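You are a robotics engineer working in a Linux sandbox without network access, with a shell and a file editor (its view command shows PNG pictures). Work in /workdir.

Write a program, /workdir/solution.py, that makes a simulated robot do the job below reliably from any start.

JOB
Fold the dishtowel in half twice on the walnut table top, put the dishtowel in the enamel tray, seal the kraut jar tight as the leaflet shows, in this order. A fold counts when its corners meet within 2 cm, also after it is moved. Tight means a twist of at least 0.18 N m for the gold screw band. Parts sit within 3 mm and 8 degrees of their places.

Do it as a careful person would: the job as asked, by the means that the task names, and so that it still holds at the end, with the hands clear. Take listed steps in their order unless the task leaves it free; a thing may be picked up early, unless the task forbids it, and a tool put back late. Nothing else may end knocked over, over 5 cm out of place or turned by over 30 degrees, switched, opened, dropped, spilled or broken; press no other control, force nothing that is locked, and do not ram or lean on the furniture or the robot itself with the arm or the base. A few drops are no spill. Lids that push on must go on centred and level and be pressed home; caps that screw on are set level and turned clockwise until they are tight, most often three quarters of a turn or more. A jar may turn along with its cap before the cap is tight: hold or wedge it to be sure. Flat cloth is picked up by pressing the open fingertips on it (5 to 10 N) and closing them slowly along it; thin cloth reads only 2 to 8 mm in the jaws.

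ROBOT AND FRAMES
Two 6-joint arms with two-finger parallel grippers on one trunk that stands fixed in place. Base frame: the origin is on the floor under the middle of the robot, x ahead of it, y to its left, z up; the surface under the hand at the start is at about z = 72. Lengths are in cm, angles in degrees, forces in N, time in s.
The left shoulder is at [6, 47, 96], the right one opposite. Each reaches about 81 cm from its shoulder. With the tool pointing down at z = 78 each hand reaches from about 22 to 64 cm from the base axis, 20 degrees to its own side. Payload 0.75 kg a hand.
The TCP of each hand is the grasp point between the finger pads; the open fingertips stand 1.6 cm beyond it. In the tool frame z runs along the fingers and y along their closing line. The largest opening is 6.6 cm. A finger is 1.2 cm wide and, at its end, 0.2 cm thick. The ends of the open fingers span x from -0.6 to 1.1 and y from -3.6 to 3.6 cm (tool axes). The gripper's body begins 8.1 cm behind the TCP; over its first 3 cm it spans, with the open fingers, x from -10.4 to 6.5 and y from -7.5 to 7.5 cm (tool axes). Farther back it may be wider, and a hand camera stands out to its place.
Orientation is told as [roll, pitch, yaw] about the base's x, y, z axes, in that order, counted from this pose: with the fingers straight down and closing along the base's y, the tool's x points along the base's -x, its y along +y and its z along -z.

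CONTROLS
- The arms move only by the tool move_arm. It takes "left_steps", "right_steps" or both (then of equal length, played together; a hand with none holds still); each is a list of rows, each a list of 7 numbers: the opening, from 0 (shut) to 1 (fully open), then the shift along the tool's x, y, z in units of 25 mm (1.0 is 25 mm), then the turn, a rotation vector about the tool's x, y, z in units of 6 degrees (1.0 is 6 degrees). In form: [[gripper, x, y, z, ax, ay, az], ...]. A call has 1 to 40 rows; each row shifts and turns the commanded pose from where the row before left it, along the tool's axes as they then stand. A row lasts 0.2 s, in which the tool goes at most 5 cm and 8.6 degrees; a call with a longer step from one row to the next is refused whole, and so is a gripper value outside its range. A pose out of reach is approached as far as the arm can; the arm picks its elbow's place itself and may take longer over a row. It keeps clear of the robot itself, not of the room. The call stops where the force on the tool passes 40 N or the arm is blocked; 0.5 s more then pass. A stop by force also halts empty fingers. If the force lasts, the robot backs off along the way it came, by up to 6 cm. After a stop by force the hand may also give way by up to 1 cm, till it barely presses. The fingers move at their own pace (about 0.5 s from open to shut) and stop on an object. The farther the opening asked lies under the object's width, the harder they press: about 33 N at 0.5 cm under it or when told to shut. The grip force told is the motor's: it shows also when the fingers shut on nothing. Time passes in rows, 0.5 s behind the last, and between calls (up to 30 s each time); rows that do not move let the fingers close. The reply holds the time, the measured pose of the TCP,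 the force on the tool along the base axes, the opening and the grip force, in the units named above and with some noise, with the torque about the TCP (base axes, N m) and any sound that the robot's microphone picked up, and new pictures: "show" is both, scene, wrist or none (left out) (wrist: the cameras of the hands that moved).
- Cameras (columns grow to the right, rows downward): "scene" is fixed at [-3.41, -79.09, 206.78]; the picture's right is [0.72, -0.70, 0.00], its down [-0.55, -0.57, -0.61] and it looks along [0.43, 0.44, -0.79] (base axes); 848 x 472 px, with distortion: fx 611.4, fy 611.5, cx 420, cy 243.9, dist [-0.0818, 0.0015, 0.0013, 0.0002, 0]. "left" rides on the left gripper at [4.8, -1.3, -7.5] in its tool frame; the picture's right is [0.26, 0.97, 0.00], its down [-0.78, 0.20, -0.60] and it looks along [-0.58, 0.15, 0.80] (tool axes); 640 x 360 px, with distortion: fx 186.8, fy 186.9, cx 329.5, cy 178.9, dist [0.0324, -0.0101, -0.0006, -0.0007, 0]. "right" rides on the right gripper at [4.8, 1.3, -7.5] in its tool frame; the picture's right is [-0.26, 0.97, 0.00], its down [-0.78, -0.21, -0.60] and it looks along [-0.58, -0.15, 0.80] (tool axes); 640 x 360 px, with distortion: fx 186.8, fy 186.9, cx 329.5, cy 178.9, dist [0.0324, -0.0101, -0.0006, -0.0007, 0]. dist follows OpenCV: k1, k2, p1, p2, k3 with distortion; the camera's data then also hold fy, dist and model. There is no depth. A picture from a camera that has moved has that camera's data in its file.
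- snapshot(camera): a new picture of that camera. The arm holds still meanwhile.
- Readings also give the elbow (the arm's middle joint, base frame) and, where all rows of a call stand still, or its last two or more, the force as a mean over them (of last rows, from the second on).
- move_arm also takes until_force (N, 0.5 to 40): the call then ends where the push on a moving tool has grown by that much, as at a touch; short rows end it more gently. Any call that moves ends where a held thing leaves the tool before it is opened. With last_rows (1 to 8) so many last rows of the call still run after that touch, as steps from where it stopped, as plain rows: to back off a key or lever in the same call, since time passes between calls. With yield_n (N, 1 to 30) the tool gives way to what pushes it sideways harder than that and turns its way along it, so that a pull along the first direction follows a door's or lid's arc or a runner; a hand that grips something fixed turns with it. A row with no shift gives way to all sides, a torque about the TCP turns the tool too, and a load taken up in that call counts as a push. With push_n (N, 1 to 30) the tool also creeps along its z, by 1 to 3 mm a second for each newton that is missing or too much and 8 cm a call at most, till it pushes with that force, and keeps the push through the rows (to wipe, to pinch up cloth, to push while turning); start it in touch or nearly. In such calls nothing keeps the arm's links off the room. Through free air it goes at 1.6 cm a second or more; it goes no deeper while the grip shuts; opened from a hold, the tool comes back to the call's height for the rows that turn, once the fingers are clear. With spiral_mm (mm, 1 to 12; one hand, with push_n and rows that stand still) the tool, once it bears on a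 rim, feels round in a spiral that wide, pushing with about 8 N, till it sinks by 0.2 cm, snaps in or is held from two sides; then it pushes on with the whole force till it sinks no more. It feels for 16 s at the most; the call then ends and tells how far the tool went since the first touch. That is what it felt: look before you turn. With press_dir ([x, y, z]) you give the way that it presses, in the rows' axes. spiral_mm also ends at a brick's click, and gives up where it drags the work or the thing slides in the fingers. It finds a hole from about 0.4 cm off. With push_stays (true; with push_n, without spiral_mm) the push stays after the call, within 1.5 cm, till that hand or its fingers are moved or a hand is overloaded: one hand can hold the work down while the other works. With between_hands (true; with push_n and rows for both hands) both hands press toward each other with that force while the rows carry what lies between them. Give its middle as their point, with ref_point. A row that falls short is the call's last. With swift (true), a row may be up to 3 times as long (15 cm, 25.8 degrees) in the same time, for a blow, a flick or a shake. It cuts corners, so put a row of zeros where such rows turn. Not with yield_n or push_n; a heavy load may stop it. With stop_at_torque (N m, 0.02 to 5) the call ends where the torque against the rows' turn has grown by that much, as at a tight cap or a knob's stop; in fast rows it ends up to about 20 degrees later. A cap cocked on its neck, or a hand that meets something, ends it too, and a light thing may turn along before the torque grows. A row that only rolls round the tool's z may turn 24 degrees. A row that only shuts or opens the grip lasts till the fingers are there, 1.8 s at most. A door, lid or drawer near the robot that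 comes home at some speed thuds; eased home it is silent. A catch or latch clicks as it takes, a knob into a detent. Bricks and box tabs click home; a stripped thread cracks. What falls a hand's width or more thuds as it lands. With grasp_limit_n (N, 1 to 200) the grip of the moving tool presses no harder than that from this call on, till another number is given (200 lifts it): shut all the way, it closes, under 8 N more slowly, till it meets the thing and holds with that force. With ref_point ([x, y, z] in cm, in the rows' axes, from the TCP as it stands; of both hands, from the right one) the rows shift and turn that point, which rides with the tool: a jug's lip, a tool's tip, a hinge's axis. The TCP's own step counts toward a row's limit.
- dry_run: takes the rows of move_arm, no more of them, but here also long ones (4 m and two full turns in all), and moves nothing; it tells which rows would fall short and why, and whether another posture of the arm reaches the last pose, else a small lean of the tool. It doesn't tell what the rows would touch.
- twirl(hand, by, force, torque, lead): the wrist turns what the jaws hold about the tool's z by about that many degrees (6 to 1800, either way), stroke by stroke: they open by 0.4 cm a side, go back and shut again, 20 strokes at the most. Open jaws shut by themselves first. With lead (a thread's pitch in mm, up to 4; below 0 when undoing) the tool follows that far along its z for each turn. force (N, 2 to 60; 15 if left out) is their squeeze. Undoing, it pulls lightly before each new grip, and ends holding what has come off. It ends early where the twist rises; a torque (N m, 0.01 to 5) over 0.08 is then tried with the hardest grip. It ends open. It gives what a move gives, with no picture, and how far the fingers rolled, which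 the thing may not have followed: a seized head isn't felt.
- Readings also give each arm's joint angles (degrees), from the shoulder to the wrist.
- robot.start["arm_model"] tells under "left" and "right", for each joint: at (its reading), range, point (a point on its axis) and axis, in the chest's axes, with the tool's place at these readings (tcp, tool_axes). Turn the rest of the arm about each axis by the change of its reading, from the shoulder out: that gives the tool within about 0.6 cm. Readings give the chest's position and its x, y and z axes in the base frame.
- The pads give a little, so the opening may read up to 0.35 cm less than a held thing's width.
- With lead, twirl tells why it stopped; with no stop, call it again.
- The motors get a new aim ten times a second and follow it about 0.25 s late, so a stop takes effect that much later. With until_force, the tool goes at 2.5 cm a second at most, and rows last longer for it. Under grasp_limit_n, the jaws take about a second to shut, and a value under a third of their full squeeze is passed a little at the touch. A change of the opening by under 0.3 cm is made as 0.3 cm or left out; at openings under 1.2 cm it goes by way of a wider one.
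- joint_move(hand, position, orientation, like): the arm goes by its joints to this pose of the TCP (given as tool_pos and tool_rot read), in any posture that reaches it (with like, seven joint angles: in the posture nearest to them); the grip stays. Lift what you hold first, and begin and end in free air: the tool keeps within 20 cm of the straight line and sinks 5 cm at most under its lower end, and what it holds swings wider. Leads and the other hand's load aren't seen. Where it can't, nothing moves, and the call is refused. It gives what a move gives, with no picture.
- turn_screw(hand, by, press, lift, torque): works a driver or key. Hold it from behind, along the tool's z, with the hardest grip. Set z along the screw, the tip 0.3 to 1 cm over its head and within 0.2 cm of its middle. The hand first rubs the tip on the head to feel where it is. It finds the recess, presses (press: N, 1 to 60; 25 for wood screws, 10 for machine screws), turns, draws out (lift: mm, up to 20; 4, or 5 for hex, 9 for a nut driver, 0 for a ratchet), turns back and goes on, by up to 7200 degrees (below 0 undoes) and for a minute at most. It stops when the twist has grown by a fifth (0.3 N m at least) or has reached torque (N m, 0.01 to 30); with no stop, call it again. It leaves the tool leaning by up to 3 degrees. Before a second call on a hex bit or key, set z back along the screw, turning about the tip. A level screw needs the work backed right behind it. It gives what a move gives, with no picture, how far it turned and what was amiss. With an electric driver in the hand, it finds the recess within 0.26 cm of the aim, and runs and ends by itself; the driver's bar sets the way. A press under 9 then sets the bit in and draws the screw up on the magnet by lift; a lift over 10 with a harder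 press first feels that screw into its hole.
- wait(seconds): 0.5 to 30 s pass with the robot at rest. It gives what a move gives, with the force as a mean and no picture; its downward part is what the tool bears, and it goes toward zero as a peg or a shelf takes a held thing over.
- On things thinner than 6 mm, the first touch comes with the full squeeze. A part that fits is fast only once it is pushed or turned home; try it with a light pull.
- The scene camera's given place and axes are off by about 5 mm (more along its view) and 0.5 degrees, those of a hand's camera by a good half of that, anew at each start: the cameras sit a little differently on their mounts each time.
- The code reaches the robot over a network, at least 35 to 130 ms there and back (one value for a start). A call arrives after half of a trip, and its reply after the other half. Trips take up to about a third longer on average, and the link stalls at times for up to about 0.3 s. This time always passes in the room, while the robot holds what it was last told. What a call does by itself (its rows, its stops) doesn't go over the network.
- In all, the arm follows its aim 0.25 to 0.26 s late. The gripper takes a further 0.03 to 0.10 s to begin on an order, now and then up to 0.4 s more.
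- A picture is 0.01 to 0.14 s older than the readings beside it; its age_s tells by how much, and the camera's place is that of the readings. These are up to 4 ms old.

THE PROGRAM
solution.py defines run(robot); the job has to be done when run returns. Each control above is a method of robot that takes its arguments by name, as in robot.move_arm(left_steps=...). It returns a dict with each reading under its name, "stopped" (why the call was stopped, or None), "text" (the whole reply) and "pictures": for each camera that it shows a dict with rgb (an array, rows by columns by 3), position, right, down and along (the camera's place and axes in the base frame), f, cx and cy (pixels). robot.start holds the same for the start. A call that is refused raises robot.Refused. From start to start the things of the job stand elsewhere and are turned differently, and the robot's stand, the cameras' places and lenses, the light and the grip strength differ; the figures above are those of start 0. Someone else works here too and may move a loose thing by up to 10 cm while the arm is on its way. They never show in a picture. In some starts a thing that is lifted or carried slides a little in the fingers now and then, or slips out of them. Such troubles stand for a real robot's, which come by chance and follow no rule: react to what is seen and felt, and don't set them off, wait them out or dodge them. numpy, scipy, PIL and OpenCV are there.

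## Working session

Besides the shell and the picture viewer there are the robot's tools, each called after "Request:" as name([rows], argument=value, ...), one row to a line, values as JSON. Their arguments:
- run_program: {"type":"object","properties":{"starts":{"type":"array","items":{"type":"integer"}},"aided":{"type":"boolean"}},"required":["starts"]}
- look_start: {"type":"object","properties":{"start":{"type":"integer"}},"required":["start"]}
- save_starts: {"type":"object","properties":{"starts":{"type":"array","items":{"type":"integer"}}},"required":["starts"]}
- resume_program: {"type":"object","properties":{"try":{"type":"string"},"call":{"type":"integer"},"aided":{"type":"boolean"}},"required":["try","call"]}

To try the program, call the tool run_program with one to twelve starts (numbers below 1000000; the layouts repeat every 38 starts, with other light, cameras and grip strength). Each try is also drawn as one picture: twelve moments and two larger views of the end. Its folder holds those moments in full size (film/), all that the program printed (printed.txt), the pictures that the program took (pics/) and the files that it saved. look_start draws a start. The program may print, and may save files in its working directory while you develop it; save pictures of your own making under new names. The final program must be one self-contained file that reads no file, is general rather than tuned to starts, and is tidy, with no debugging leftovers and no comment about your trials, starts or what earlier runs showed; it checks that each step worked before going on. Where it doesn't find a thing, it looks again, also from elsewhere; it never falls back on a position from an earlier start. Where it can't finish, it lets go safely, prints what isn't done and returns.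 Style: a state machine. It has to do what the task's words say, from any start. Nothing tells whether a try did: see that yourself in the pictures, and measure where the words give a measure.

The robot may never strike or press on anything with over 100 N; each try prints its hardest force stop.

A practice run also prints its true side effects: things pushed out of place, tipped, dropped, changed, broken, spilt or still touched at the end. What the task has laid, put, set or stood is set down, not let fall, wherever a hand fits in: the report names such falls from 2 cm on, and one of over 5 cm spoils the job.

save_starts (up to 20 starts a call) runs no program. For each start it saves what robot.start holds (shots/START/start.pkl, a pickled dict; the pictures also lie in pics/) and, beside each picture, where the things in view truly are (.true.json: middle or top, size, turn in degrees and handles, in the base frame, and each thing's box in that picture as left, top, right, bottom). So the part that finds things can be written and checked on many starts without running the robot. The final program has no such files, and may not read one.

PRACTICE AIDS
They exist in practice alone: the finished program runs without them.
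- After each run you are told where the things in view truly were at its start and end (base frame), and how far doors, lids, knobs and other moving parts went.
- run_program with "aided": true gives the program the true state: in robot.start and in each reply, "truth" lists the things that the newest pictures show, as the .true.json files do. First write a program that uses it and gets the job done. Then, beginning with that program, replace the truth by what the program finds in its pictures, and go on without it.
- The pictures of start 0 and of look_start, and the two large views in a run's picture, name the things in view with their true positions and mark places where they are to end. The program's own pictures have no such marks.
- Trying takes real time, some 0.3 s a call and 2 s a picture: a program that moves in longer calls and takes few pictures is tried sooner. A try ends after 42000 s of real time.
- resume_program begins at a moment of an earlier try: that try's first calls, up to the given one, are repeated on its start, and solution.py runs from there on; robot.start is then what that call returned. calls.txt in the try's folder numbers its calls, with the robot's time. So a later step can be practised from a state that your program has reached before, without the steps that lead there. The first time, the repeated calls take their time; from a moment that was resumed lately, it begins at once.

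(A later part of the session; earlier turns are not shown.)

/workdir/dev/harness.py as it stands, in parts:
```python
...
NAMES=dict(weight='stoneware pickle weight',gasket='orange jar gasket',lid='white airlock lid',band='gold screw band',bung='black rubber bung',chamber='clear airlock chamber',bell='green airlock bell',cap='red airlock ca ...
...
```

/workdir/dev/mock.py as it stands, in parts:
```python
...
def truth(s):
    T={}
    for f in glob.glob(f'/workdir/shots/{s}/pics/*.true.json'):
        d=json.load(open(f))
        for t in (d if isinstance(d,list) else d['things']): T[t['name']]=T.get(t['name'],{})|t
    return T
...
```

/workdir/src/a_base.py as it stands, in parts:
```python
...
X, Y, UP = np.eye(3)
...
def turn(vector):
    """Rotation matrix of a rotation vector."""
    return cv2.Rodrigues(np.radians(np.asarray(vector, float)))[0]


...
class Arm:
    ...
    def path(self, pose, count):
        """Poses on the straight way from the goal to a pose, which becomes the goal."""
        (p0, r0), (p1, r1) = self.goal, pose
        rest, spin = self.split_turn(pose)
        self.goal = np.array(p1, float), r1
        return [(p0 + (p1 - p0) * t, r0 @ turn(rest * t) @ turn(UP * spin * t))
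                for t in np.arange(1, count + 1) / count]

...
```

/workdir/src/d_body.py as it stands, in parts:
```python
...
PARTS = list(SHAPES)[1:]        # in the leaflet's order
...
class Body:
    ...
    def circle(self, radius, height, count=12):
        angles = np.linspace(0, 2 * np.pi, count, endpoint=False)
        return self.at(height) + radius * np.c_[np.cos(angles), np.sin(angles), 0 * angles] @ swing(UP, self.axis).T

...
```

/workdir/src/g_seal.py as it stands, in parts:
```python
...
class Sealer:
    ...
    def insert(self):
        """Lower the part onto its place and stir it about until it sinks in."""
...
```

```bash
cd /workdir; cat src/e_scene.py src/f_hand.py
```

```text
# ---------------------------------------------------------------- the scene

HAND_BOXES = (      # rail, camera stand, camera and wrist, by opposite corners in the tool's frame
    ((-3, -8, -11.5), (3, 8, -7.7)), ((-10.9, -2.6, -13), (-3, 2.6, -8)),
    ((3, -3.2, -10.5), (6.7, 3.2, -6.4)), ((-3.5, -3.5, -23), (3.5, 3.5, -17)))
PARTS_AREA = (18, 0), (82, 66)
SURE = 0.45     # merit from which a body counts as seen


@functools.cache
def hand_points(opening):
    """Points on the hand in the tool's frame, and the gap that each has to keep."""
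    body = []
    for low, high in HAND_BOXES:
        ticks = [np.linspace(a, b, int((b - a) / 2) + 2) for a, b in zip(low, high)]
        points = np.stack(np.meshgrid(*ticks), -1).reshape(-1, 3)
        body.append(points[np.any((points == low) | (points == high), 1)])
    finger = np.vstack([np.linspace(a, b, 4, endpoint=False) for a, b in zip(FINGER_SECTIONS, FINGER_SECTIONS[1:])])
    finger = np.concatenate([finger, (finger + np.roll(finger, 1, 1)) / 2]).reshape(-1, 3) + Y * opening / 2
    points = np.vstack([finger, finger * [1, -1, 1]] + body)
    return points, np.interp(points[:, 2], [-6, FINGER], [0.8, 0.15])


class Box:
    def __init__(self, middle, size, axes=np.eye(3)):
        self.middle, self.half, self.axes = np.array(middle, float), np.array(size) / 2, axes

    def size(self):
        return norm(self.half)

    def distance(self, points):
        return box_distance(np.abs((points - self.middle) @ self.axes) - self.half)


def find_rectangle(views, material, size, z, area):
    """Middle, axes and contrast of the patch of a material that is most like a rectangle of this size."""
    points = grid(*area, 0.5, z)
    likeness = from_above(views, points, material)[0]
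    span = np.ceil(np.hypot(*size) / 2) + 3
    offsets, found = grid((-span, -span), (span + 0.1, span + 0.1), 0.5, 0), []
    for heading in range(-90, 90, 2):
        beyond = (np.abs(offsets @ turn(UP * heading))[..., :2] - np.divide(size, 2)).max(-1)
        weights = np.clip(-2 * beyond, -1, 1) * np.exp(-np.abs(beyond) / 3) * (beyond < 3)
        weights /= np.where(weights > 0, weights.clip(0).sum(), (-weights).clip(0).sum())
        contrast = cv2.filter2D(likeness, -1, weights, borderType=cv2.BORDER_CONSTANT)
        found.append((points.reshape(-1, 3)[contrast.argmax()], turn(UP * heading), contrast.max()))
    return max(found, key=lambda rectangle: rectangle[2])


def find_leaflet(features):
    """Boxes round the leaning leaflet and its foot, from the features that lie in its plane."""
    points = features[np.all((features > (52, -50, TABLE + 2)) & (features < (98, 50, TABLE + 27)), 1)]
    if len(points) < 12:
        raise Trouble("the leaflet is not to be seen")
    a, b, c = points[np.random.default_rng(0).integers(len(points), size=(3, 400))]
    normals = unit(np.cross(b - a, c - a))
    near = np.abs(normals @ points.T - np.sum(normals * a, 1)[:, None]) < 0.5
    points = points[near[np.argmax(near.sum(1) * (np.abs(normals[:, 0]) > 0.7))]]
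    normal = np.linalg.svd(points - points.mean(0))[2][2]
    axes = turn(UP * bearing(normal * np.sign(normal[0])))
    sheet = axes @ turn(Y * 30)
    edges = np.percentile(points @ sheet[:, 1], (1, 99))
    middle = sheet @ [np.median(points @ sheet[:, 0]), edges.mean(), 0]
    middle += sheet[:, 2] * (TABLE + 13.5 - middle[2]) / sheet[2, 2]
    width = 44 + abs(edges[1] - edges[0] - 40)
    return {"leaflet": Box(middle, (1.5, width, 32), sheet),
            "leaflet foot": Box(at_height(middle + 2 * axes[:, 0], TABLE), (21, width, 2), axes)}


class Scene:
    """Where the things are."""

    def __init__(self):
        self.bodies = {}
        self.boxes = {"trunk": Box((0, 0, 41), (35, 200, 83))}

    def others(self):
        return list(self.bodies.values())

    def gaps(self, points, without=()):
        """How far each point is from the nearest thing."""
        middle, gaps = points.mean(0), np.full(len(points), 12.0)
        span = norm(points - middle).max() + 4
        for name, thing in (self.bodies | self.boxes).items():
            if name not in without and norm(thing.middle - middle) < span + thing.size():
                gaps = np.minimum(gaps, thing.distance(points))
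        return gaps

    def room(self, pose, opening, without=(), load=None):
        """The room that a hand and its load have to spare at a pose."""
        points, needs = hand_points(round(opening, 1))
        points = points @ pose[1].T + pose[0]
        if (over_table := np.min(points[:, 2] - TABLE - needs + needs.min())) < 0:
            return over_table
        room = np.min(self.gaps(points, without) - needs)
        return min(room, self.gaps(load.carried(pose).hull(), without).min()) if load else room

    def search(self, name, views, area=PARTS_AREA, least=SURE - 0.15):
        """Look for a body in an area of the table and note it if it is there. Returns whether it is."""
        others = [body for body in self.others() if body.name != name]
        fits = [identify(name, spot, views, others) for spot in likely_spots(name, views, *area, 3)]
        for fit in fits:
            fit.merit -= 0.3 * any(body.distance(fit.middle) < 0 and body.merit > fit.merit for body in others)
        best = max(fits, key=lambda fit: fit.merit, default=None)
        if best and best.merit > least:
            self.bodies[name] = best
            return True
        return False

    def add_board(self, views):
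        middle, axes, contrast = find_rectangle(views, "board", (19, 8), TABLE + 1, PARTS_AREA)
        if contrast < 0.15:
            raise Trouble("the parts board is not to be seen")
        gasket = self.bodies.get("gasket")
        along = axes[:, 0] * (np.sign((gasket.foot - middle) @ axes[:, 0]) if gasket else 1)
        for name, shift, size in (("board", 0, (19.4, 8.4, 2)), ("peg", 6, (4.2, 4.2, 5.2)),
                                  ("bung holder", -0.7, (2.2, 2.2, 4)), ("chamber holder", -6.3, (2.8, 2.8, 6))):
            self.boxes[name] = Box(at_height(middle + shift * along, TABLE), size, axes)

    def add_tray(self, views):
        middle, axes, contrast = find_rectangle(views, "lid", (27, 22), TABLE + 2.5, ((20, -72), (84, -8)))
        if contrast < 0.08:
            raise Trouble("the tray is not to be seen")
        self.boxes["tray"] = Box(at_height(middle, TABLE), (27, 22, 5), axes)

    def mind_hand(self, pose):
        """Count the hand that holds still among the things."""
        for k, (low, high) in enumerate(HAND_BOXES + (((-2, -5.5, -8), (2, 5.5, FINGER)),)):
            self.boxes[f"hand {k}"] = Box(pose[0] + pose[1] @ np.add(low, high) / 2, np.subtract(high, low) + 1, pose[1])


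# ---------------------------------------------------------------- handling the round things

GRIPS = {       # radius, the stretch of the body's height that the fingertips may take, and the force
    "jar": (2.55, 10.2, 11.2, 200), "weight": (0.475, 0.95, 2.0, 20), "gasket": (2.55, 0.13, 0.4, 14),
    "lid": (1.19, 1.1, 2.0, 20), "band": (2.88, 0.5, 1.5, 200), "bung": (1.1, 1.15, 1.6, 12),
    "chamber": (1.6, 2.0, 3.6, 16), "bell": (0.95, 2.2, 2.7, 10), "cap": (1.9, 0.4, 1.2, 14),
}
OVERVIEW = ((33, 18), (31, 36), (35, 53), (52, 53), (66, 47), (49, 35), (64, 28), (50, 16))


def grip_opening(name):
    return min(2 * GRIPS[name][0] + 1.4, JAWS)


def nominal_load(name, slant):
    """A body in the frame of a tool that grips it at this angle to its axis."""
    _, low, high, _ = GRIPS[name]
    axis = UP @ tool_axes(0, slant)
    height = (low + high) / 2 + ((high - low) / 2 - 0.62 * abs(axis[0])) * axis[2]
    beyond = (UP - axis * axis[2]) * 0.55 / max(abs(axis[0]), 0.5)
    return Body(name, FINGER * UP - beyond - axis * height, axis)


def bringing(load, target, axes):
    """The tool pose, turned as little as can be from these axes, that has its load at a target."""
    axes = swing(axes @ load.axis, target.axis) @ axes
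    return target.foot - axes @ load.foot, axes


class Handler:
    """Moves the hands among the things, and the round things with the left hand."""

    def __init__(self, rig, scene):
        self.rig, self.scene, self.arm = rig, scene, rig.left
        self.load = None        # the body in the left hand, in the tool's frame

    def load_of(self, arm):
        return self.load if arm is self.arm else None

    def plan_for(self, arm):
        self.scene.mind_hand(next(other for other in self.rig.arms if other is not arm).goal)

    def hopping(self, way, margins, openings, load):
        """The poses of a way, raised where they would have less room than the margins."""
        lifts, steps = np.zeros(len(way)), np.arange(len(way))
        for k in steps:
            while lifts[k] < 20:
                lack = margins[k] - min(self.scene.room(raised(way[k], lifts[k]), width, load=load) for width in openings)
                if lack <= 0:
                    break
                lifts[k] += max(lack, 0.5)
        lifts = np.max(lifts - 2.0 * np.maximum(np.abs(steps - steps[:, None]) - 1, 0), 1)
        return [raised(step, lift) for step, lift in zip(way, lifts)]

    def travel(self, arm, pose, opening=None, look=False):
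        """Take a hand to a pose, over whatever is in the way."""
        self.plan_for(arm)
        start, opening = arm.goal, arm.opening if opening is None else opening
        load = self.load_of(arm)
        count = int(max(norm(pose[0] - start[0]) / 2.7, arm.turn_to(pose) / 6.4)) + 1
        way, arm.goal = [start] + arm.path(pose, count), start
        margins = [min(1.5, *(norm(p[:2] - end[:2]) / 2 + norm(turn_of(axes.T @ r)) / 12 - 0.3 for end, axes in (start, pose)))
                   for p, r in way]
        way = self.hopping(way, margins, [arm.width] if load else [arm.width, opening], load)
        for position, axes in way[1:-1]:
            position -= unit(at_height(position - arm.shoulder, 0)) * max(0, 3 - arm.stretch(position, axes))
        way = way[int(way[0][0][2] == start[0][2]):] + [pose] * int(way[-1][0][2] > pose[0][2] + 0.01)
        plans = {arm: [(*step, opening) for step in way]}
        return self.rig.move_and_look(plans, speed=20)[0] if look else self.rig.move(plans, speed=20, still=1)

    def viewpoint(self, arm, spot, distance, steep, heading):
        """A pose that sees a spot, as near as can be to this angle from the vertical and this heading."""
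        self.plan_for(arm)
        sight = unit((1.8, 0, FINGER) - arm.mount[0])
        options = itertools.product(range(-180, 180, 15), range(-45, 46, 15), (0, 4, 8))
        for spin, lean, more in sorted(options, key=lambda o: abs(o[0]) / 4 + abs(o[1]) + 4 * o[2]):
            axes = tool_axes(heading + spin, steep + lean - angle(sight, UP))
            pose = spot - axes @ (arm.mount[0] + sight * (distance + more)), axes
            if arm.stretch(*pose) > 4 and self.scene.room(pose, JAWS, load=self.load_of(arm)) > 1.5 and arm.reaches(*pose):
                return pose
        raise Trouble("there is no way to look at " + str(spot.round()))

    def look_at(self, arm, *sight):
        return self.travel(arm, self.viewpoint(arm, *sight), None if self.load_of(arm) else JAWS, look=True)

    def overview(self):
        return [self.look_at(self.arm, np.array([x, y, TABLE]), 27, 5, 100 if x > 45 else 60) for x, y in OVERVIEW]

    def inspect(self, name):
        """Look at a body from close by, and search for it if it is not where it was."""
        last = self.scene.bodies.get(name)
        for distance, span in ((16, 2), (25, 14)) * bool(last):
            heading = bearing(last.middle - self.arm.shoulder)
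            views = [self.look_at(self.arm, last.middle, distance, 22, heading + spin) for spin in (60, -15)]
            if self.scene.search(name, views, (last.middle - span - 6, last.middle + span + 6), SURE):
                return self.scene.bodies[name]
        self.scene.bodies.pop(name, None)
        if self.scene.search(name, self.overview()):
            raise Trouble(f"the {name} is somewhere else")
        raise Trouble(f"the {name} is not to be found")

    def strain(self, load, pose):
        """By how much the arm is too straight: there its friction reads as a force that stops it."""
        return max(0, (11 if load.name == "jar" else 5.5) - self.arm.stretch(*pose))

    def best_pose(self, load, target, heading, without=()):
        """A roomy and reachable tool pose that has a load at a target, near a heading; or None."""
        self.plan_for(self.arm)
        frame = turn(UP * bearing(target.axis)) @ turn(Y * target.lean)
        opening, options = grip_opening(load.name), []
        for spin in range(0, 360, 12):
            pose = bringing(load, target, frame @ tool_axes(spin) @ swing(load.axis, -UP))
            if angle(pose[1][:, 2], -UP) < 62 and abs(pose[1][2, 1]) < 0.3 and self.arm.stretch(*pose) > 2.5:
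                room = min(self.scene.room(raised(pose, lift), opening, (load.name, *without)) for lift in (0, 4))
                cost = abs(wrap(bearing(np.cross(pose[1][:, 1], UP)) - heading)) / 90 - 3 * min(room, 0.6)
                cost += self.strain(load, pose) / 4
                options += [(cost, pose)] * bool(room > 0)
        return next((pose for _, pose in sorted(options, key=lambda option: option[0])
                     if self.arm.reaches(*pose) and self.arm.reaches(*raised(pose, 4))), None)

    def grasps(self, body, limit=180, without=("peg",)):
        """Ways to pick a body up, as pairs of the load that it makes and the tool's pose; the best first."""
        found = []
        for slant in sorted({*range(-180, 181, 10), -15, -5, 5, 15}):
            if abs(slant) <= limit and abs(abs(slant) - body.lean) <= 50:
                load = nominal_load(body.name, slant)
                if pose := self.best_pose(load, body, bearing(body.middle - self.arm.shoulder) + 30, without):
                    found.append((abs(slant) + 7 * self.strain(load, pose), load, pose))
        return [grasp[1:] for grasp in sorted(found, key=lambda grasp: grasp[0])]

    def pick(self, load, pose):
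        """Pick a body up and hold it just clear of where it was."""
        rig, arm, name = self.rig, self.arm, load.name
        body, (radius, _, _, force) = self.scene.bodies[name], GRIPS[name]
        hover = body.hull()[:, 2].max() + 1.2 - (pose[0] + FINGER * pose[1][:, 2])[2]
        view = self.travel(arm, raised(pose, hover), grip_opening(name), look=True)
        others, slack = self.scene.others(), (1, 1, 0.08) + ((1, 1, 5) if 12 < body.lean < 168 else (0.1, 0.1, 0.1))
        body = body.aligned([view], others, 0.8).fitted([view], others, slack)
        log('low look', describe(body)) #DEV
        if body.merit < SURE - 0.3 * (name == "jar"):
            raise Trouble(f"the {name} is no longer there")
        pose = bringing(load, body, pose[1])
        rig.move({arm: [raised(pose, hover - 0.6)]}, speed=6, still=1)
        rig.settle([arm], 0.15, 2)
        rig.move({arm: [pose]}, speed=5, still=1)
        rig.settle([arm], 0.08, 3)
        load = body.seen_from(arm.pose)
        log('at grasp', round(arm.error(), 2), load.foot, arm.force) #DEV
        rig.grip([arm], 0, 0, grasp_limit_n=force)
        log('gripped', arm.width) #DEV
        if not radius < arm.width < 2 * radius + 0.3:
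            self.release(name)
            raise Trouble(f"the {name} is not in the fingers")
        self.load = load.moved(-Y * load.middle[1])
        del self.scene.bodies[name]

    def held(self):
        return self.load.carried(self.arm.pose)

    def measure_load(self, views, base=()):
        """Fit the load to the views; it may have slid in the fingers."""
        name, frame, others = self.load.name, self.arm.pose[1], self.scene.others()
        fit = self.held().fitted(views, others, (0.1, 0.1, 0.1, 0.5, 1.5, 0.5), (3, 2, 2, 1.5, 1.5), frame)
        if fit.merit < 0.75:
            guesses = [self.held().moved(0, turn(frame[:, 1] * lean)).aligned(views, others, 1.0, frame[:, [0, 2, 1]])
                       for lean in (0, -8, 8, -18, 18)]
            slid = max(guesses, key=lambda guess: guess.merit).fitted(views, others, (0.5, 0.1, 0.5, 1, 8, 1), frame=frame)
            fit = slid if slid.merit > fit.merit + 0.06 else fit
        self.load = fit.seen_from(self.arm.pose)
        log('load', self.load.foot, self.load.axis, 'merit', round(fit.merit, 2), 'w', self.arm.width, describe(fit)) #DEV
        if self.arm.width < GRIPS[name][0]:
            raise Trouble(f"the {name} has slipped out")

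    def release(self, name, gap=1.2):
        """Open the fingers and draw the hand up."""
        opening = min(max(self.arm.width, 2 * GRIPS[name][0]) + gap, JAWS)
        if self.load:
            self.scene.bodies[name], self.load = self.held(), None
        self.rig.grip([self.arm], opening, opening)
        self.rig.move({self.arm: [raised(self.arm.pose, 1.0)]}, speed=4, free=False)
        self.rig.move({self.arm: [raised(self.arm.goal, 3.5)]}, speed=8, still=1)

    def free_spots(self, name, avoid):
        """Places on the table within easy reach and away from a point, the best first."""
        spots = grid((self.scene.near_edge + 4, 12), (58, 56), 2.0, TABLE + 0.5).reshape(-1, 3)
        gaps = self.scene.gaps(spots, (name,))
        reach, last = norm((spots - self.arm.shoulder)[:, :2]), self.scene.bodies[name].middle
        cost = 0.05 * norm(spots - last) + np.maximum(7 - gaps, 0) + 0.3 * np.maximum(np.abs(reach - 42) - 7, 0)
        cost += 0.6 * np.maximum(16 - norm(spots - avoid), 0)
        return spots[np.argsort(cost)[:9:3]]

    def relay(self, body, leans, avoid):
        """Put a body down at a handier place, with the first of these leans that can be had."""
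        grasps, spots = self.grasps(body), self.free_spots(body.name, avoid)
        for lean, (load, pose), spot, spin in itertools.product(leans, grasps, spots, (0, 180, 90, -90)):
            heading = bearing(spot - self.arm.shoulder)
            target = Body(body.name, spot, turn(np.cross(UP, toward(heading + spin)) * lean) @ UP).resting(TABLE)
            if (lean or not spin) and abs(angle(load.axis, -UP) - lean) < 50 and (down := self.best_pose(load, target, heading)):
                self.pick(load, pose)
                return self.put_down(target, down[1])
        raise Trouble(f"there is no way to move the {body.name}")

    def lift(self):
        self.measure_load(self.rig.move_and_look({self.arm: [raised(self.arm.goal, 1.8)]}, speed=5))

    def put_down(self, target, axes):
        self.lift()
        self.measure_load([self.travel(self.arm, raised(bringing(self.load, target, axes), 1.5), look=True)])
        pose = bringing(self.load, target, axes)
        self.rig.move({self.arm: [raised(pose, 0.3)]}, speed=5, still=1)
        self.rig.settle([self.arm], 0.1, 2)
        self.rig.move({self.arm: [(*raised(pose, -0.1), None, -UP)]}, speed=3, free=False, still=1)
        self.release(target.name)

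    def jar_route(self):
        """Points along a way among the things to a place where both hands can work at the jar."""
        jar = self.scene.bodies["jar"]
        points = grid((self.scene.near_edge + 6, -8), (78, 50), 1.0, TABLE + 1.2)
        index, points = np.arange(points[..., 0].size).reshape(points.shape[:2]), points.reshape(-1, 3)
        gaps = self.scene.gaps(points, ("jar",)) - jar.radius
        reach = norm((points - self.arm.shoulder)[:, :2])
        toll = np.interp(gaps, (0.3, 0.7, 2), (40, 6, 1)) + np.interp(reach, (58, 70, 74), (0, 2, 200))
        a, b = np.hstack([[index[:-1, 1:-1].ravel(), np.roll(index, (-i, -j), (0, 1))[:-1, 1:-1].ravel()]
                          for i, j in ((0, 1), (1, 0), (1, 1), (1, -1))])
        graph = sparse.csr_matrix(((toll[a] + toll[b]) / 2 * norm(points[a] - points[b]), (a, b)), (len(points),) * 2)
        way, previous = sparse.csgraph.dijkstra(graph, False, norm(points - jar.foot).argmin(), True)
        cost = (0.03 * way + np.maximum(reach - 49, 0) ** 2 / 4 + np.maximum(8 - gaps, 0) ** 2 / 3 + 0.3 * np.maximum(points[:, 0] - 46, 0)
                + 0.5 * np.maximum(norm((points - self.rig.right.shoulder)[:, :2]) - 72, 0))
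        route = [cost.argmin()]
        while previous[route[0]] >= 0:
            route.insert(0, previous[route[0]])
        return ndimage.uniform_filter1d(np.vstack([jar.foot, points[route]]), 3, 0, mode="nearest")

    def move_jar(self):
        rig, arm, jar = self.rig, self.arm, self.inspect("jar")
        route = self.jar_route()
        for name in PARTS:
            if name in self.scene.bodies and norm((self.scene.bodies[name].middle - route[-1])[:2]) < 11 and name != "gasket":
                self.relay(self.inspect(name), (0, 90), route[-1])
        route = self.jar_route()
        log('route', route[0], route[-1], len(route)) #DEV
        for load, pose in self.grasps(jar, 50):
            way = [bringing(load, Body("jar", at_height(point, jar.foot[2])), pose[1]) for point in route[::-2][::-1]]
            if all(arm.reaches(*raised(step, 4)) and self.scene.room(step, JAWS, ("jar",)) > 0.5 for step in way):
                break
        else:
            raise Trouble("there is no way to move the jar")
        self.pick(load, pose)
        down = at_height(way[-1][0], arm.goal[0][2]), arm.goal[1]
        way = [(at_height(position, down[0][2] + 0.7), down[1]) for position, _ in [arm.goal] + way]
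        way = [(*step, None, 6 * UP) for step in self.hopping(way, [0.4] * len(way), [arm.width], self.load)]
        log('jar lifts', max(w[0][2] for w in way) - down[0][2]) #DEV
        rig.move({arm: way[:1]}, speed=3, free=False, still=1)
        log('jar up', arm.pose[0] - arm.goal[0]) #DEV
        rig.move({arm: way[1:]}, speed=9, free=False, still=1)
        log('jar there', arm.pose[0] - arm.goal[0], arm.width, arm.force) #DEV
        rig.move({arm: [(*down, None, -UP)]}, speed=2, free=False, still=2)
        self.release("jar")
```

```bash
cd /workdir; cat dev/harness.py dev/mockd.py dev/mock.py; sed -n 1,140p src/b_view.py
```

```text
# ================================================================ DEV HARNESS
import os, pickle, time, traceback
np.set_printoptions(precision=2, suppress=True, linewidth=200)
START = int(os.getcwd().split("start")[-1].split("_")[0]) if "start" in os.getcwd() else -1
LOGF = open('log.txt', 'w') if START >= 0 else None
NAMES=dict(weight='stoneware pickle weight',gasket='orange jar gasket',lid='white airlock lid',band='gold screw band',bung='black rubber bung',chamber='clear airlock chamber',bell='green airlock bell',cap='red airlock cap',jar='kraut jar',board='airlock parts board',tray='enamel tray',towel='dishtowel',leaflet='kraut jar leaflet',table='walnut table top')
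class Tap:
    def __init__(s, r): s.r = r; s.start = r.start; s.Refused = r.Refused; s.log = [('start', {}, r.start, None)]; s.last = r.start; s.T = {}; s.rig = None; s.up(r.start); s.kept = []
    def up(s, r):
        for t in r.get('truth') or []: s.T[t['name']] = t
    def __getattr__(s, n):
        def f(**k):
            r = getattr(s.r, n)(**k); s.up(r)
            s.log.append((n, k, r, [(a.aim.copy(), a.goal, a.band.copy()) for a in s.rig.arms] if s.rig else None))
            if 'time_s' in r: s.last = r
            if r.get('stopped'): log('   STOP', r['stopped'][:150])
            for key in r:
                if 'out of reach' in key: log('   SHORT', key[:10], str(r[key])[:200])
                if any(w in key for w in ('sound', 'heard', 'click', 'microphone')): log('   SOUND', key, r[key])
            return r
        return f
TAP = None
def log(*a):
    if LOGF: print(f"[{len(TAP.log)-1} t{TAP.last['time_s']:.0f}]" if TAP else '', *a, file=LOGF, flush=True)
def describe(b):
    t = TAP.T.get(NAMES.get(b.name))
    return f"{b.name} {b.middle.round(1)} lean {b.lean:.0f} m{b.merit:.2f}" + (f" err {b.middle - t['centre']} T{t['tilt']}" if t else '')
def true_offset(n):
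    t, j = TAP.T.get(NAMES[n]), TAP.T.get('kraut jar')
    return t and j and f"{np.subtract(t['centre'], j['centre'])[:2]} z{t['foot_top_z'][0] - 72:.1f} T{t['tilt']}"
def keep(sealer, views, base):
    h = sealer.handler
    TAP.kept.append((len(TAP.log) - 1, sealer.part, base.name, [(v.arm.name, v.eye.copy()) for v in views], {n: (b.foot, b.axis) for n, b in h.scene.bodies.items()}, h.load and (h.held().foot, h.held().axis)))
def cached_calibration(rig, force=False):
    f = f'/workdir/dev/cal/{START}.v2'
    if os.path.exists(f) and not force:
        cal, features, tray = pickle.load(open(f, 'rb')); views = []
        for a, c in zip(rig.arms, cal): a.offsets, a.sag, a.mount, a.white = c
    else:
        views = survey(rig); features = calibrate(rig.arms, views)
        for a in rig.arms: balance_white(a, views)
        s = Scene(); s.add_tray(views); tray = s.boxes['tray']; tray = tray.middle, tray.half * 2, tray.axes
        pickle.dump(([(a.offsets, a.sag, a.mount, a.white) for a in rig.arms], features, tray), open(f, 'wb'))
    pickle.dump([(a.offsets, a.sag, a.mount) for a in rig.arms], open('cal.pkl', 'wb'))
    for a in rig.arms: a.goal = a.pose
    scene = Scene(); scene.boxes |= find_leaflet(features); scene.boxes['tray'] = Box(*tray)
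    return scene, views
def run(robot):
    global TAP
    TAP = Tap(robot)
    try: experiment(TAP)
    except Exception: log(traceback.format_exc()); print(traceback.format_exc()[-300:])
    finally: pickle.dump(TAP.log, open('log.pkl', 'wb')); pickle.dump(TAP.kept, open('kept.pkl', 'wb'))
def new_rig(tap):
    tap.rig = Rig(tap); return tap.rig
import sys; sys.argv,arg=sys.argv[:1],sys.argv[1]
from mock import *
def move_arm(s,show=None,**k):
    moved=[a for a in s.arms if a.name+'_steps' in k]; n=len(k[moved[0].name+'_steps'])
    for i in range(n):
        for a in moved:
            row=k[a.name+'_steps'][i]; p,R=a.command; a.command=p+R@np.array(row[1:4])*2.5,R@turn(np.array(row[4:])*6); q=a.inverse(*a.command,a.q); a.q=q; a.width=max(row[0]*JAWS,.3)
            if np.any(q<a.limits[:,0])or np.any(q>a.limits[:,1]) or norm(a.forward(q)[0]-a.command[0])>.1: s.bad.append((len(S.TAP.log),a.name,q.round(),a.command[0].round()))
            P=hand_points(1.)[0]; P=P[P[:,2]<-6]@a.command[1].T+a.command[0]; low=P[P[:,2]<83]
            if len(low) and low[:,0].min()<s.near[0]: s.near=(float(low[:,0].min().round(1)),len(S.TAP.log))
            if P[:,2].min()<s.low[0]: s.low=(float(P[:,2].min().round(1)),len(S.TAP.log))
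        sc=Scene(); sc.boxes={}; sc.mind_hand(s.arms[0].command); P=hand_points(1.)[0]@s.arms[1].command[1].T+s.arms[1].command[0]; g=sc.gaps(P).min()+1.5
        if g<s.minroom[0]: s.minroom=(float(round(g,1)),len(S.TAP.log))
    for a in moved: b=getattr(S.TAP.rig,a.name); a.q=b.joints_for(*b.goal,a.q)
    s.t+=.2*n+.6; r=s.reply([a.name for a in moved] if show else ()); return r
Fake.move_arm=move_arm
def setT(C,H): t=S.TAP.T['dishtowel']; t['own_corners']=np.array(C).tolist(); t['corners']=np.array(H).tolist()
def cl(tag,rig):
    L,R=rig.arms; m=(S.tip(L)+S.tip(R))/2; v=unit(S.flat(S.tip(L)-S.tip(R))); n=np.cross(v,UP)*(-1 if S.PLAN[S.START][0]=='slide' else 1); P=lambda *xy:[S.up(m+n*x+v*y,.1) for x,y in xy]
    if tag=='laid': setT(P((12.4,20),(12.4,-20),(12.4,-20),(12.4,20)),P((12.5,20),(12.5,-20),(-1.9,-20),(-1.9,20)))
    S.log(tag,[a.pose[0].round() for a in rig.arms])
def rel(tag):
    e,n=S.TAP.e,S.TAP.n; p=S.up(S.tip(S.TAP.rig.right),.1); ins=S.PLAN[S.START][2]; m=None
    if tag=='dragged': m=p+e*30.6+n*ins
    if tag=='hanging' and S.tip(S.TAP.rig.right)[2]>102: m=p+n*ins-e*3
    if tag=='hanging' and S.tip(S.TAP.rig.right)[2]<102: m=p+e*9.7+n*7.2
    if m is not None: setT([m]*4,[m-e*20-n*14.5]*4)
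    S.log(tag,S.TAP.rig.right.pose[0].round(),angle(S.TAP.rig.right.pose[1][:,2],-UP).round())
S.cl=cl; S.rel=rel
for n in eval(arg):
    F=setup(n); S.START=n; S.LOGF=open(f'/tmp/mock{n}.txt','w'); S.TAP=S.Tap(F); F.near=F.low=(99,)
    try: S.experiment(S.TAP); o='ok'
    except Exception as e: S.log(traceback.format_exc()); o=repr(e)
    S.LOGF.close(); L=open(f'/tmp/mock{n}.txt').read()
    print(n,o,'t%.0f'%F.t,'gap',F.minroom,'near',F.near,'low',F.low,'bad',len(F.bad),F.bad[:1],'noreach',L.count('NO REACH'),flush=True)
"""kinematic mock: planning only"""
import sys,json,glob,pickle,time,traceback,numpy as np
sys.path.insert(0,'/workdir'); import solution as S
from solution import *
def truth(s):
    T={}
    for f in glob.glob(f'/workdir/shots/{s}/pics/*.true.json'):
        d=json.load(open(f))
        for t in (d if isinstance(d,list) else d['things']): T[t['name']]=T.get(t['name'],{})|t
    return T
class Fake:
    class Refused(Exception): pass
    def __init__(s,n):
        s.start=pickle.load(open(f'/workdir/shots/{n}/start.pkl','rb')); s.T=truth(n); s.start['truth']=list(s.T.values())
        s.arms=[Arm(k,s.start) for k in('left','right')]; s.t=0; s.pics=0; s.bad=[]; s.hold=None; s.minroom=(9,); s.bodies={}
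        for k in ['jar']+PARTS:
            t=s.T[NAMES[k]]; ax=turn(UP*t['yaw']*1.7)@turn(X*t['tilt']*(t['tilt']>5))@UP; b=Body(k,np.zeros(3),ax); s.bodies[k]=b.moved(np.array(t['centre'])-b.middle).resting(t['foot_top_z'][0] if t['tilt']<30 else 72)
    def reply(s,show=()):
        r={'time_s':s.t,'stopped':None,'pictures':{}}
        for a in s.arms:
            p,R,_=a.forward(a.q); M=R@POINTING_DOWN; q=np.zeros(7); q[JOINTS]=a.q; n=a.name
            r|={n+'_tool_pos':p,n+'_tool_rot':np.degrees([np.arctan2(M[2,1],M[2,2]),-np.arcsin(M[2,0]),np.arctan2(M[1,0],M[0,0])]),n+'_joint angles':q,n+'_gripper_width':a.width,n+'_wrist_force':np.zeros(3),n+'_wrist_torque':np.zeros(3)}
            if n in show: r['pictures'][n]=s.start['pictures'][n]; s.pics+=1
        return r
    def snapshot(s,camera): return s.reply([camera])
    def move_arm(s,show=None,**k):
        moved=[a for a in s.arms if a.name+'_steps' in k]
        for a in moved:
            b=getattr(S.TAP.rig,a.name); rows=k[a.name+'_steps']; assert len(rows)<=40
            for row in rows:
                p,R=a.command; a.command=p+R@np.array(row[1:4])*2.5,R@turn(np.array(row[4:])*6)
                q=a.inverse(*a.command,a.q)
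                if np.any(q<a.limits[:,0])or np.any(q>a.limits[:,1]) or norm(a.forward(q)[0]-a.command[0])>.1: s.bad.append((len(S.TAP.log),a.name,q.round(),a.command[0].round()))
                a.q=q
                if s.scene and a.name=='left' and not b.push.any():
                    rm=s.scene.room(a.forward(q-b.dead_band(q)[0])[:2],a.width,('peg','jar','neck',s.last))
                    if rm<s.minroom[0]-.1:
                        P=a.forward(q-b.dead_band(q)[0]); P=hand_points(round(a.width,1))[0]@P[1].T+P[0]; al={k:v for k,v in (s.scene.bodies|s.scene.boxes).items() if k not in('peg','jar','neck',s.last)}
                        s.minroom=(float(round(rm,1)),len(S.TAP.log),min(al,key=lambda k:al[k].distance(P).min()),s.last)
            a.q=b.joints_for(*b.goal,a.q); w=rows[-1][0]*JAWS
            if a.name=='left':
                tip=a.pose[0]+a.pose[1][:,2]
                if w<.01 and not s.hold:
                    n=min(s.bodies,key=lambda n:s.bodies[n].distance(tip)); s.hold=s.bodies[n].seen_from(a.pose); s.last=n
                if s.hold:
                    s.bodies[s.hold.name]=s.hold.carried(a.pose)
                    if w>2*GRIPS[s.hold.name][0]: s.hold=None
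                    else: w=2*GRIPS[s.hold.name][0]
            a.width=w if w or a.name=='left' else .3
        s.t+=.2*len(rows)+.6
        return s.reply([a.name for a in moved] if show else ())
def same(b,*a,**k): b.merit=1.; return b
Body.fitted=Body.aligned=same; S.best_shift=lambda *a,**k:(np.zeros(3),1.)
def setup(n):
    F=Fake(n); F.scene=None; F.last=''
    def search(sc,name,views,*a): sc.bodies[name]=F.bodies[name].moved(0); return True
    Scene.search=search
    def rect(views,m,size,z,area):
        t=F.T.get(NAMES[{'lid':'tray'}.get(m,m)])
        if t is None and m=='board': g=F.T[NAMES['gasket']]; return np.array(g['centre'])-6*toward(g['yaw']+90),turn(UP*(g['yaw']+90)),1
        if t is None: t=dict(centre=[52,-38,72],yaw=-90)
        return at_height(t.get('centre',t.get('top')),z),turn(UP*(t.get('yaw',-90)+90)),1
    S.find_rectangle=rect
    def cal(rig,force=False):
        sc=Scene(); sc.add_tray([]); L=F.T.get(NAMES['leaflet']) or dict(centre=[F.T[NAMES['table']]['top'][0]+17,F.T[NAMES['table']]['top'][1]+2,0],yaw=-90)
        A=turn(UP*(L['yaw']+90)); f=at_height(L['centre'],72)-9.65*A[:,0]; sh=A@turn(Y*30)
        f0=f'/workdir/dev/cal/{n}.npy'
        sc.boxes|=find_leaflet(np.load(f0) if os.path.exists(f0) else np.array([f+sh@[0,y,z] for y in np.linspace(-20.5,20.5,9) for z in range(4,28,3)])); F.scene=sc; return sc,[]
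    S.cached_calibration=cal
    return F
if __name__=='__main__':
    for n in eval(sys.argv[1]):
        F=setup(n); S.START=n; S.LOGF=open(f'/tmp/mock{n}.txt','w'); S.TAP=S.Tap(F); t=time.time()
        try: S.experiment(S.TAP); o='ok'
        except Exception as e: S.log(traceback.format_exc()); o=repr(e)
        S.LOGF.close(); L=open(f'/tmp/mock{n}.txt').read()
        print(n,o,'t%.0f calls %d pics %d cpu %.0f'%(F.t,len(S.TAP.log),F.pics,time.time()-t),'jar',F.bodies['jar'].foot[:2].round(),'room',F.minroom,'bad',len(F.bad),F.bad[:1],'picks',L.count('gripped'),set(l.split('TROUBLE')[1] for l in L.split('\n') if 'TROUBLE' in l) or '',flush=True)


# ---------------------------------------------------------------- pictures and calibration

COLOURS = {
    "weight": (120, 140, 178), "gasket": (215, 92, 45), "lid": (222, 220, 214), "band": (190, 155, 55),
    "bung": (30, 29, 29), "chamber": (168, 200, 226), "bell": (55, 135, 72), "cap": (210, 48, 42),
    "jar": (118, 136, 104), "board": (212, 175, 118), "towel": (55, 112, 116), "wood": (104, 70, 56),
}


@functools.cache
def colour_table():
    """For every colour, the chances of the materials, each seen in shade, light and glare."""
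    def tone(rgb):
        level = np.log(rgb + 14.0)
        return np.stack([(level[..., 0] - level[..., 1]) / 0.06, (level[..., 2] - level[..., 1]) / 0.05,
                         level.mean(-1) / 0.16], -1).astype(np.float32)

    cube = tone(np.indices((52, 52, 52)).reshape(3, -1).T * 5 + 2)
    table = []
    for name, colour in COLOURS.items():
        glares = {"bung": (0, 0.01, 0.03), "wood": (0, 0.02, 0.05, 0.12, 0.3, 0.7)}.get(name, (0, 0.01, 0.04, 0.12, 0.3))
        looks = [np.minimum(gain * (np.divide(colour, 255) ** 2.2 * light + glare), 1) ** (1 / 2.2) * 255
                 for gain in (0.6, 1, 1.8, 3) for light in (0.2, 0.5, 1) for glare in glares]
        chance = sum((1 + np.sum((cube - look) ** 2, 1) / 4) ** -4 for look in tone(np.array(looks)))
        table.append(chance / len(looks) * (3 if name == "wood" else 1))
    return dict(zip(COLOURS, (table / (np.sum(table, 0) + 1e-5)).reshape(-1, 52, 52, 52).astype(np.float32)))


def camera_axes(picture):
    u, _, vt = np.linalg.svd(np.array([picture["right"], picture["down"], picture["along"]]).T)
    return u @ vt


class View:
    """A picture with the true pose of its camera."""

    def __init__(self, picture, arm=None):
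        self.rgb = np.ascontiguousarray(picture["rgb"])
        self.size = np.array(self.rgb.shape[1::-1])
        self.lens = np.array([[picture["f"], 0, picture["cx"]],
                              [0, picture.get("fy", picture["f"]), picture["cy"]], [0, 0, 1.0]])
        self.distortion = np.array(picture.get("dist", np.zeros(5)), float)
        self.eye, self.axes = np.array(picture["position"], float), camera_axes(picture)
        self.arm = arm
        self.open = np.ones(self.rgb.shape[:2], np.uint8)       # where no finger is in the way
        if arm:
            self.q, self.width = arm.q.copy(), arm.width
            self.locate()

    def locate(self):
        self.tool = self.arm.true_pose(self.q)
        self.eye, self.axes = self.arm.camera_pose(self.q)
        self.open[:] = 1
        for side in (1, -1):
            self.mask_finger(self.tool, self.width, side)

    def mask_finger(self, tool, width, side):
        corners = (FINGER_SECTIONS + Y * width / 2) * [1, side, 1] @ tool[1].T + tool[0]
        for piece in zip(corners, corners[1:]):
            self.mask(np.vstack(piece))

    def mask(self, points):
        outline = cv2.convexHull(np.clip(self.project(points), -3000, 3000).astype(np.int32))
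        cv2.fillConvexPoly(self.open, outline, 0)
        cv2.polylines(self.open, [outline], True, 0, 4)

    def project(self, points):
        local = (points - self.eye) @ self.axes
        depth = np.maximum(local[..., 2], 0.1 * norm(local) + 1e-6)
        x, y = local[..., 0] / depth, local[..., 1] / depth
        k1, k2, p1, p2, k3 = self.distortion
        r = np.minimum(x * x + y * y, 4.5)
        radial = 1 + r * (k1 + r * (k2 + r * k3))
        bent = np.stack([x * radial + 2 * p1 * x * y + p2 * (r + 2 * x * x),
                         y * radial + 2 * p2 * x * y + p1 * (r + 2 * y * y)], -1)
        return bent * np.diag(self.lens)[:2] + self.lens[:2, 2]

    def flow(self, points):
        """How the points move in the picture for a shift along each axis."""
        return (self.project(points + 0.01 * np.eye(3)[:, None]) - self.project(points)) / 0.01

    def rays(self, pixels):
        pixels = np.asarray(pixels, float)
        flat = cv2.undistortPointsIter(pixels.reshape(-1, 1, 2), self.lens, self.distortion,
                                       None, None, (3, 20, 1e-6)).reshape(pixels.shape)
        return unit(np.concatenate([flat, np.ones_like(flat[..., :1])], -1) @ self.axes.T)

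    def on_plane(self, pixels, z):
        rays = self.rays(pixels)
        return self.eye + rays * (z - self.eye[2]) / np.minimum(rays[..., 2:], -1e-3)

    def shows(self, pixels, margin=2):
        column, row = np.moveaxis(np.clip(pixels, 0, self.size - 1).astype(int), -1, 0)
        return np.all((pixels > margin) & (pixels < self.size - 1 - margin), -1) & (self.open[row, column] > 0)

    def tones(self):
        """The picture with its shadows lifted, for finding edges."""
        return 255 * (cv2.GaussianBlur(self.rgb.astype(np.float32), (0, 0), 0.6) / 255) ** 0.7

    def slopes(self):
        """The structure tensor of the tones."""
        dx, dy = (cv2.Sobel(self.tones, -1, k, 1 - k) / 8 for k in (1, 0))
        return np.stack([(a * b).sum(-1) for a, b in ((dx, dx), (dx, dy), (dy, dy))], -1)

    def normals(self, points, tangents):
        pixels = self.project(points)
        return pixels, unit(self.project(points + 0.01 * tangents) - pixels)[..., ::-1] * [-1, 1]

    def edginess(self, pixels, normals):
        """From 0 to 1, how clear an edge with this normal is at each pixel."""
        xx, xy, yy = np.moveaxis(self.sample(pixels, self.slopes), -1, 0)
        across = xx * normals[..., 0] ** 2 + 2 * xy * normals[..., 0] * normals[..., 1] + yy * normals[..., 1] ** 2
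        strength = np.maximum(np.sqrt(np.maximum(across, 0)) - 1.5 * np.sqrt(np.maximum(xx + yy - across, 0)), 0)
        return strength / (strength + 5)

    def nearest_edges(self, pixels, normals, reach):
        """How far along its normal the nearest clear edge lies from each pixel, and its weight."""
        steps = np.arange(-reach - 1, reach + 1.01, 0.5)
        lines = pixels[:, None] + steps[:, None] * normals[:, None]
        profile = sum(self.sample(lines + side * normals[:, None, ::-1] * [-1, 1], self.tones) for side in (-1, 0, 1))
        slope = norm(profile[:, 2:] - profile[:, :-2]) / 3
        before, here, after = slope[:, :-2], slope[:, 1:-1], slope[:, 2:]
        merit = (here > before) * (here >= after) * np.sqrt(here) * np.exp(-0.5 * (steps[2:-2] / reach) ** 2)
        best = np.arange(len(pixels)), merit.argmax(1)
        bend = np.minimum(before[best] - 2 * here[best] + after[best], -1e-6)
        offset = steps[2:-2][best[1]] + np.clip(0.25 * (before[best] - after[best]) / bend, -0.5, 0.5)
        return offset, (merit[best] > 0) * np.clip((here[best] - 2) / 15, 0, 1)

    def shades(self):
        balanced = cv2.GaussianBlur(self.rgb, (0, 0), 0.8) / self.arm.white
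        return tuple(np.moveaxis(np.minimum(balanced / 5, 51).astype(np.uint8), -1, 0))

    def likeness(self, material):
        return colour_table()[material][self.shades]
```

```bash
cd /workdir; sed -n 140,185p src/b_view.py; cat > /tmp/b.py <<'E'
import sys; sys.path.insert(0,'/workdir/dev'); sys.argv=['x']
from mock import *
import cv2
tiles=[]
for n in range(38):
    T=truth(n); tab=T[NAMES['table']]; E=tab['top'][0]-34.5
    im=np.full((270,420,3),255,np.uint8); px=lambda p:(int(210-p[1]*3.2),int(270-(p[0]-12)*3.5))
    cv2.line(im,px((E,70)),px((E,-70)),(0,0,0),1)
    C=np.array(T['dishtowel']['own_corners']); cv2.polylines(im,[np.array([px(c) for c in C])],True,(160,140,0),1)
    t=T.get(NAMES['tray'])
    if t:
        c=np.array(t.get('centre',t.get('top'))); A=turn(UP*(t['yaw']+90)); cv2.polylines(im,[np.array([px(c+A@[a*13.5,b*11,0]) for a,b in((1,1),(1,-1),(-1,-1),(-1,1))])],True,(0,0,0),1)
    for k in ['jar']+PARTS:
        t=T[NAMES[k]]; cv2.circle(im,px(t['centre']),int(3.3*{'jar':3.6,'band':3,'lid':2.8,'gasket':2.6}.get(k,1.6)),(0,0,255) if k!='jar' else (0,150,0),-1)
    for r in (50,59): cv2.circle(im,px((6,-47)),int(r*3.35),(200,200,200),1)
    cv2.line(im,px((15,0)),px((90,0)),(220,220,220),1); cv2.line(im,px((40,70)),px((40,-70)),(220,220,220),1)
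    cv2.putText(im,str(n),(5,20),0,.7,(0,0,0),2); tiles.append(cv2.resize(im,None,fx=.62,fy=.62,interpolation=cv2.INTER_AREA))
tiles+=[tiles[0]*0]*4
cv2.imwrite('/workdir/v/a.png',np.vstack([np.hstack(tiles[i:i+6]) for i in range(0,42,6)]))
E
OMP_NUM_THREADS=1 python3 /tmp/b.py
```

```text
    def sample(self, pixels, image=None):
        image = np.asarray(self.rgb if image is None else image, np.float32)
        grid = pixels.astype(np.float32).reshape(len(pixels), -1, 2)
        values = cv2.remap(image, grid, None, cv2.INTER_LINEAR, borderMode=cv2.BORDER_REPLICATE)
        return values.reshape(pixels.shape[:-1] + image.shape[2:])


def balance_white(arm, views):
    """The grey fingers tell the camera's colour cast."""
    pixels = np.vstack([view.rgb[view.open == 0][::7] for view in views if view.arm is arm]).astype(float)
    pixels = pixels[(pixels.min(1) > 40) & (pixels.max(1) < 235)]
    cast = np.median(pixels / pixels[:, 1:2], 0) / [1.01, 1, 0.98]
    arm.white = cast / cast.max()


def from_above(views, points, material):
    """How much the views agree that the points are of this material, and how well they are seen."""
    total, seen = np.zeros((2,) + points.shape[:-1])
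    for view in views:
        pixels, reach = view.project(points), view.eye - points
        weight = view.shows(pixels) * np.maximum(unit(reach)[..., 2], 0) ** 2 * 20 / norm(reach)
        total += weight * view.sample(pixels, view.likeness(material))
        seen += weight
    return total / (seen + 1e-3), seen


def feature_tracks(views):
    """Features seen in three or more views, as arrays of view, feature, ray in camera axes and colour."""
    sift = cv2.SIFT_create(1500, 3, 0.012, 15)
    pixels, looks, rays = [], [], []
    for view in views:
        grey = (255 * (cv2.cvtColor(view.rgb, cv2.COLOR_RGB2GRAY) / 255) ** 0.6).astype(np.uint8)
        keys, look = sift.detectAndCompute(grey, None)
        pixels.append(np.array([key.pt for key in keys]) - 0.25)
        looks.append(np.sqrt(look / look.sum(1, keepdims=True)))
        rays.append(view.rays(pixels[-1]))
    local = [ray @ view.axes for ray, view in zip(rays, views)]
    first = np.cumsum([0] + [len(p) for p in pixels])
    links = []
    for a, b in zip(*np.tril_indices(len(views), -1)):
        if views[a].axes[:, 2] @ views[b].axes[:, 2] < 0.3:
            continue
        likeness = looks[a] @ looks[b].T
        i, j = np.arange(len(likeness)), likeness.argmax(1)
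        best, keep = likeness[i, j], likeness.argmax(0)[j] == i
```

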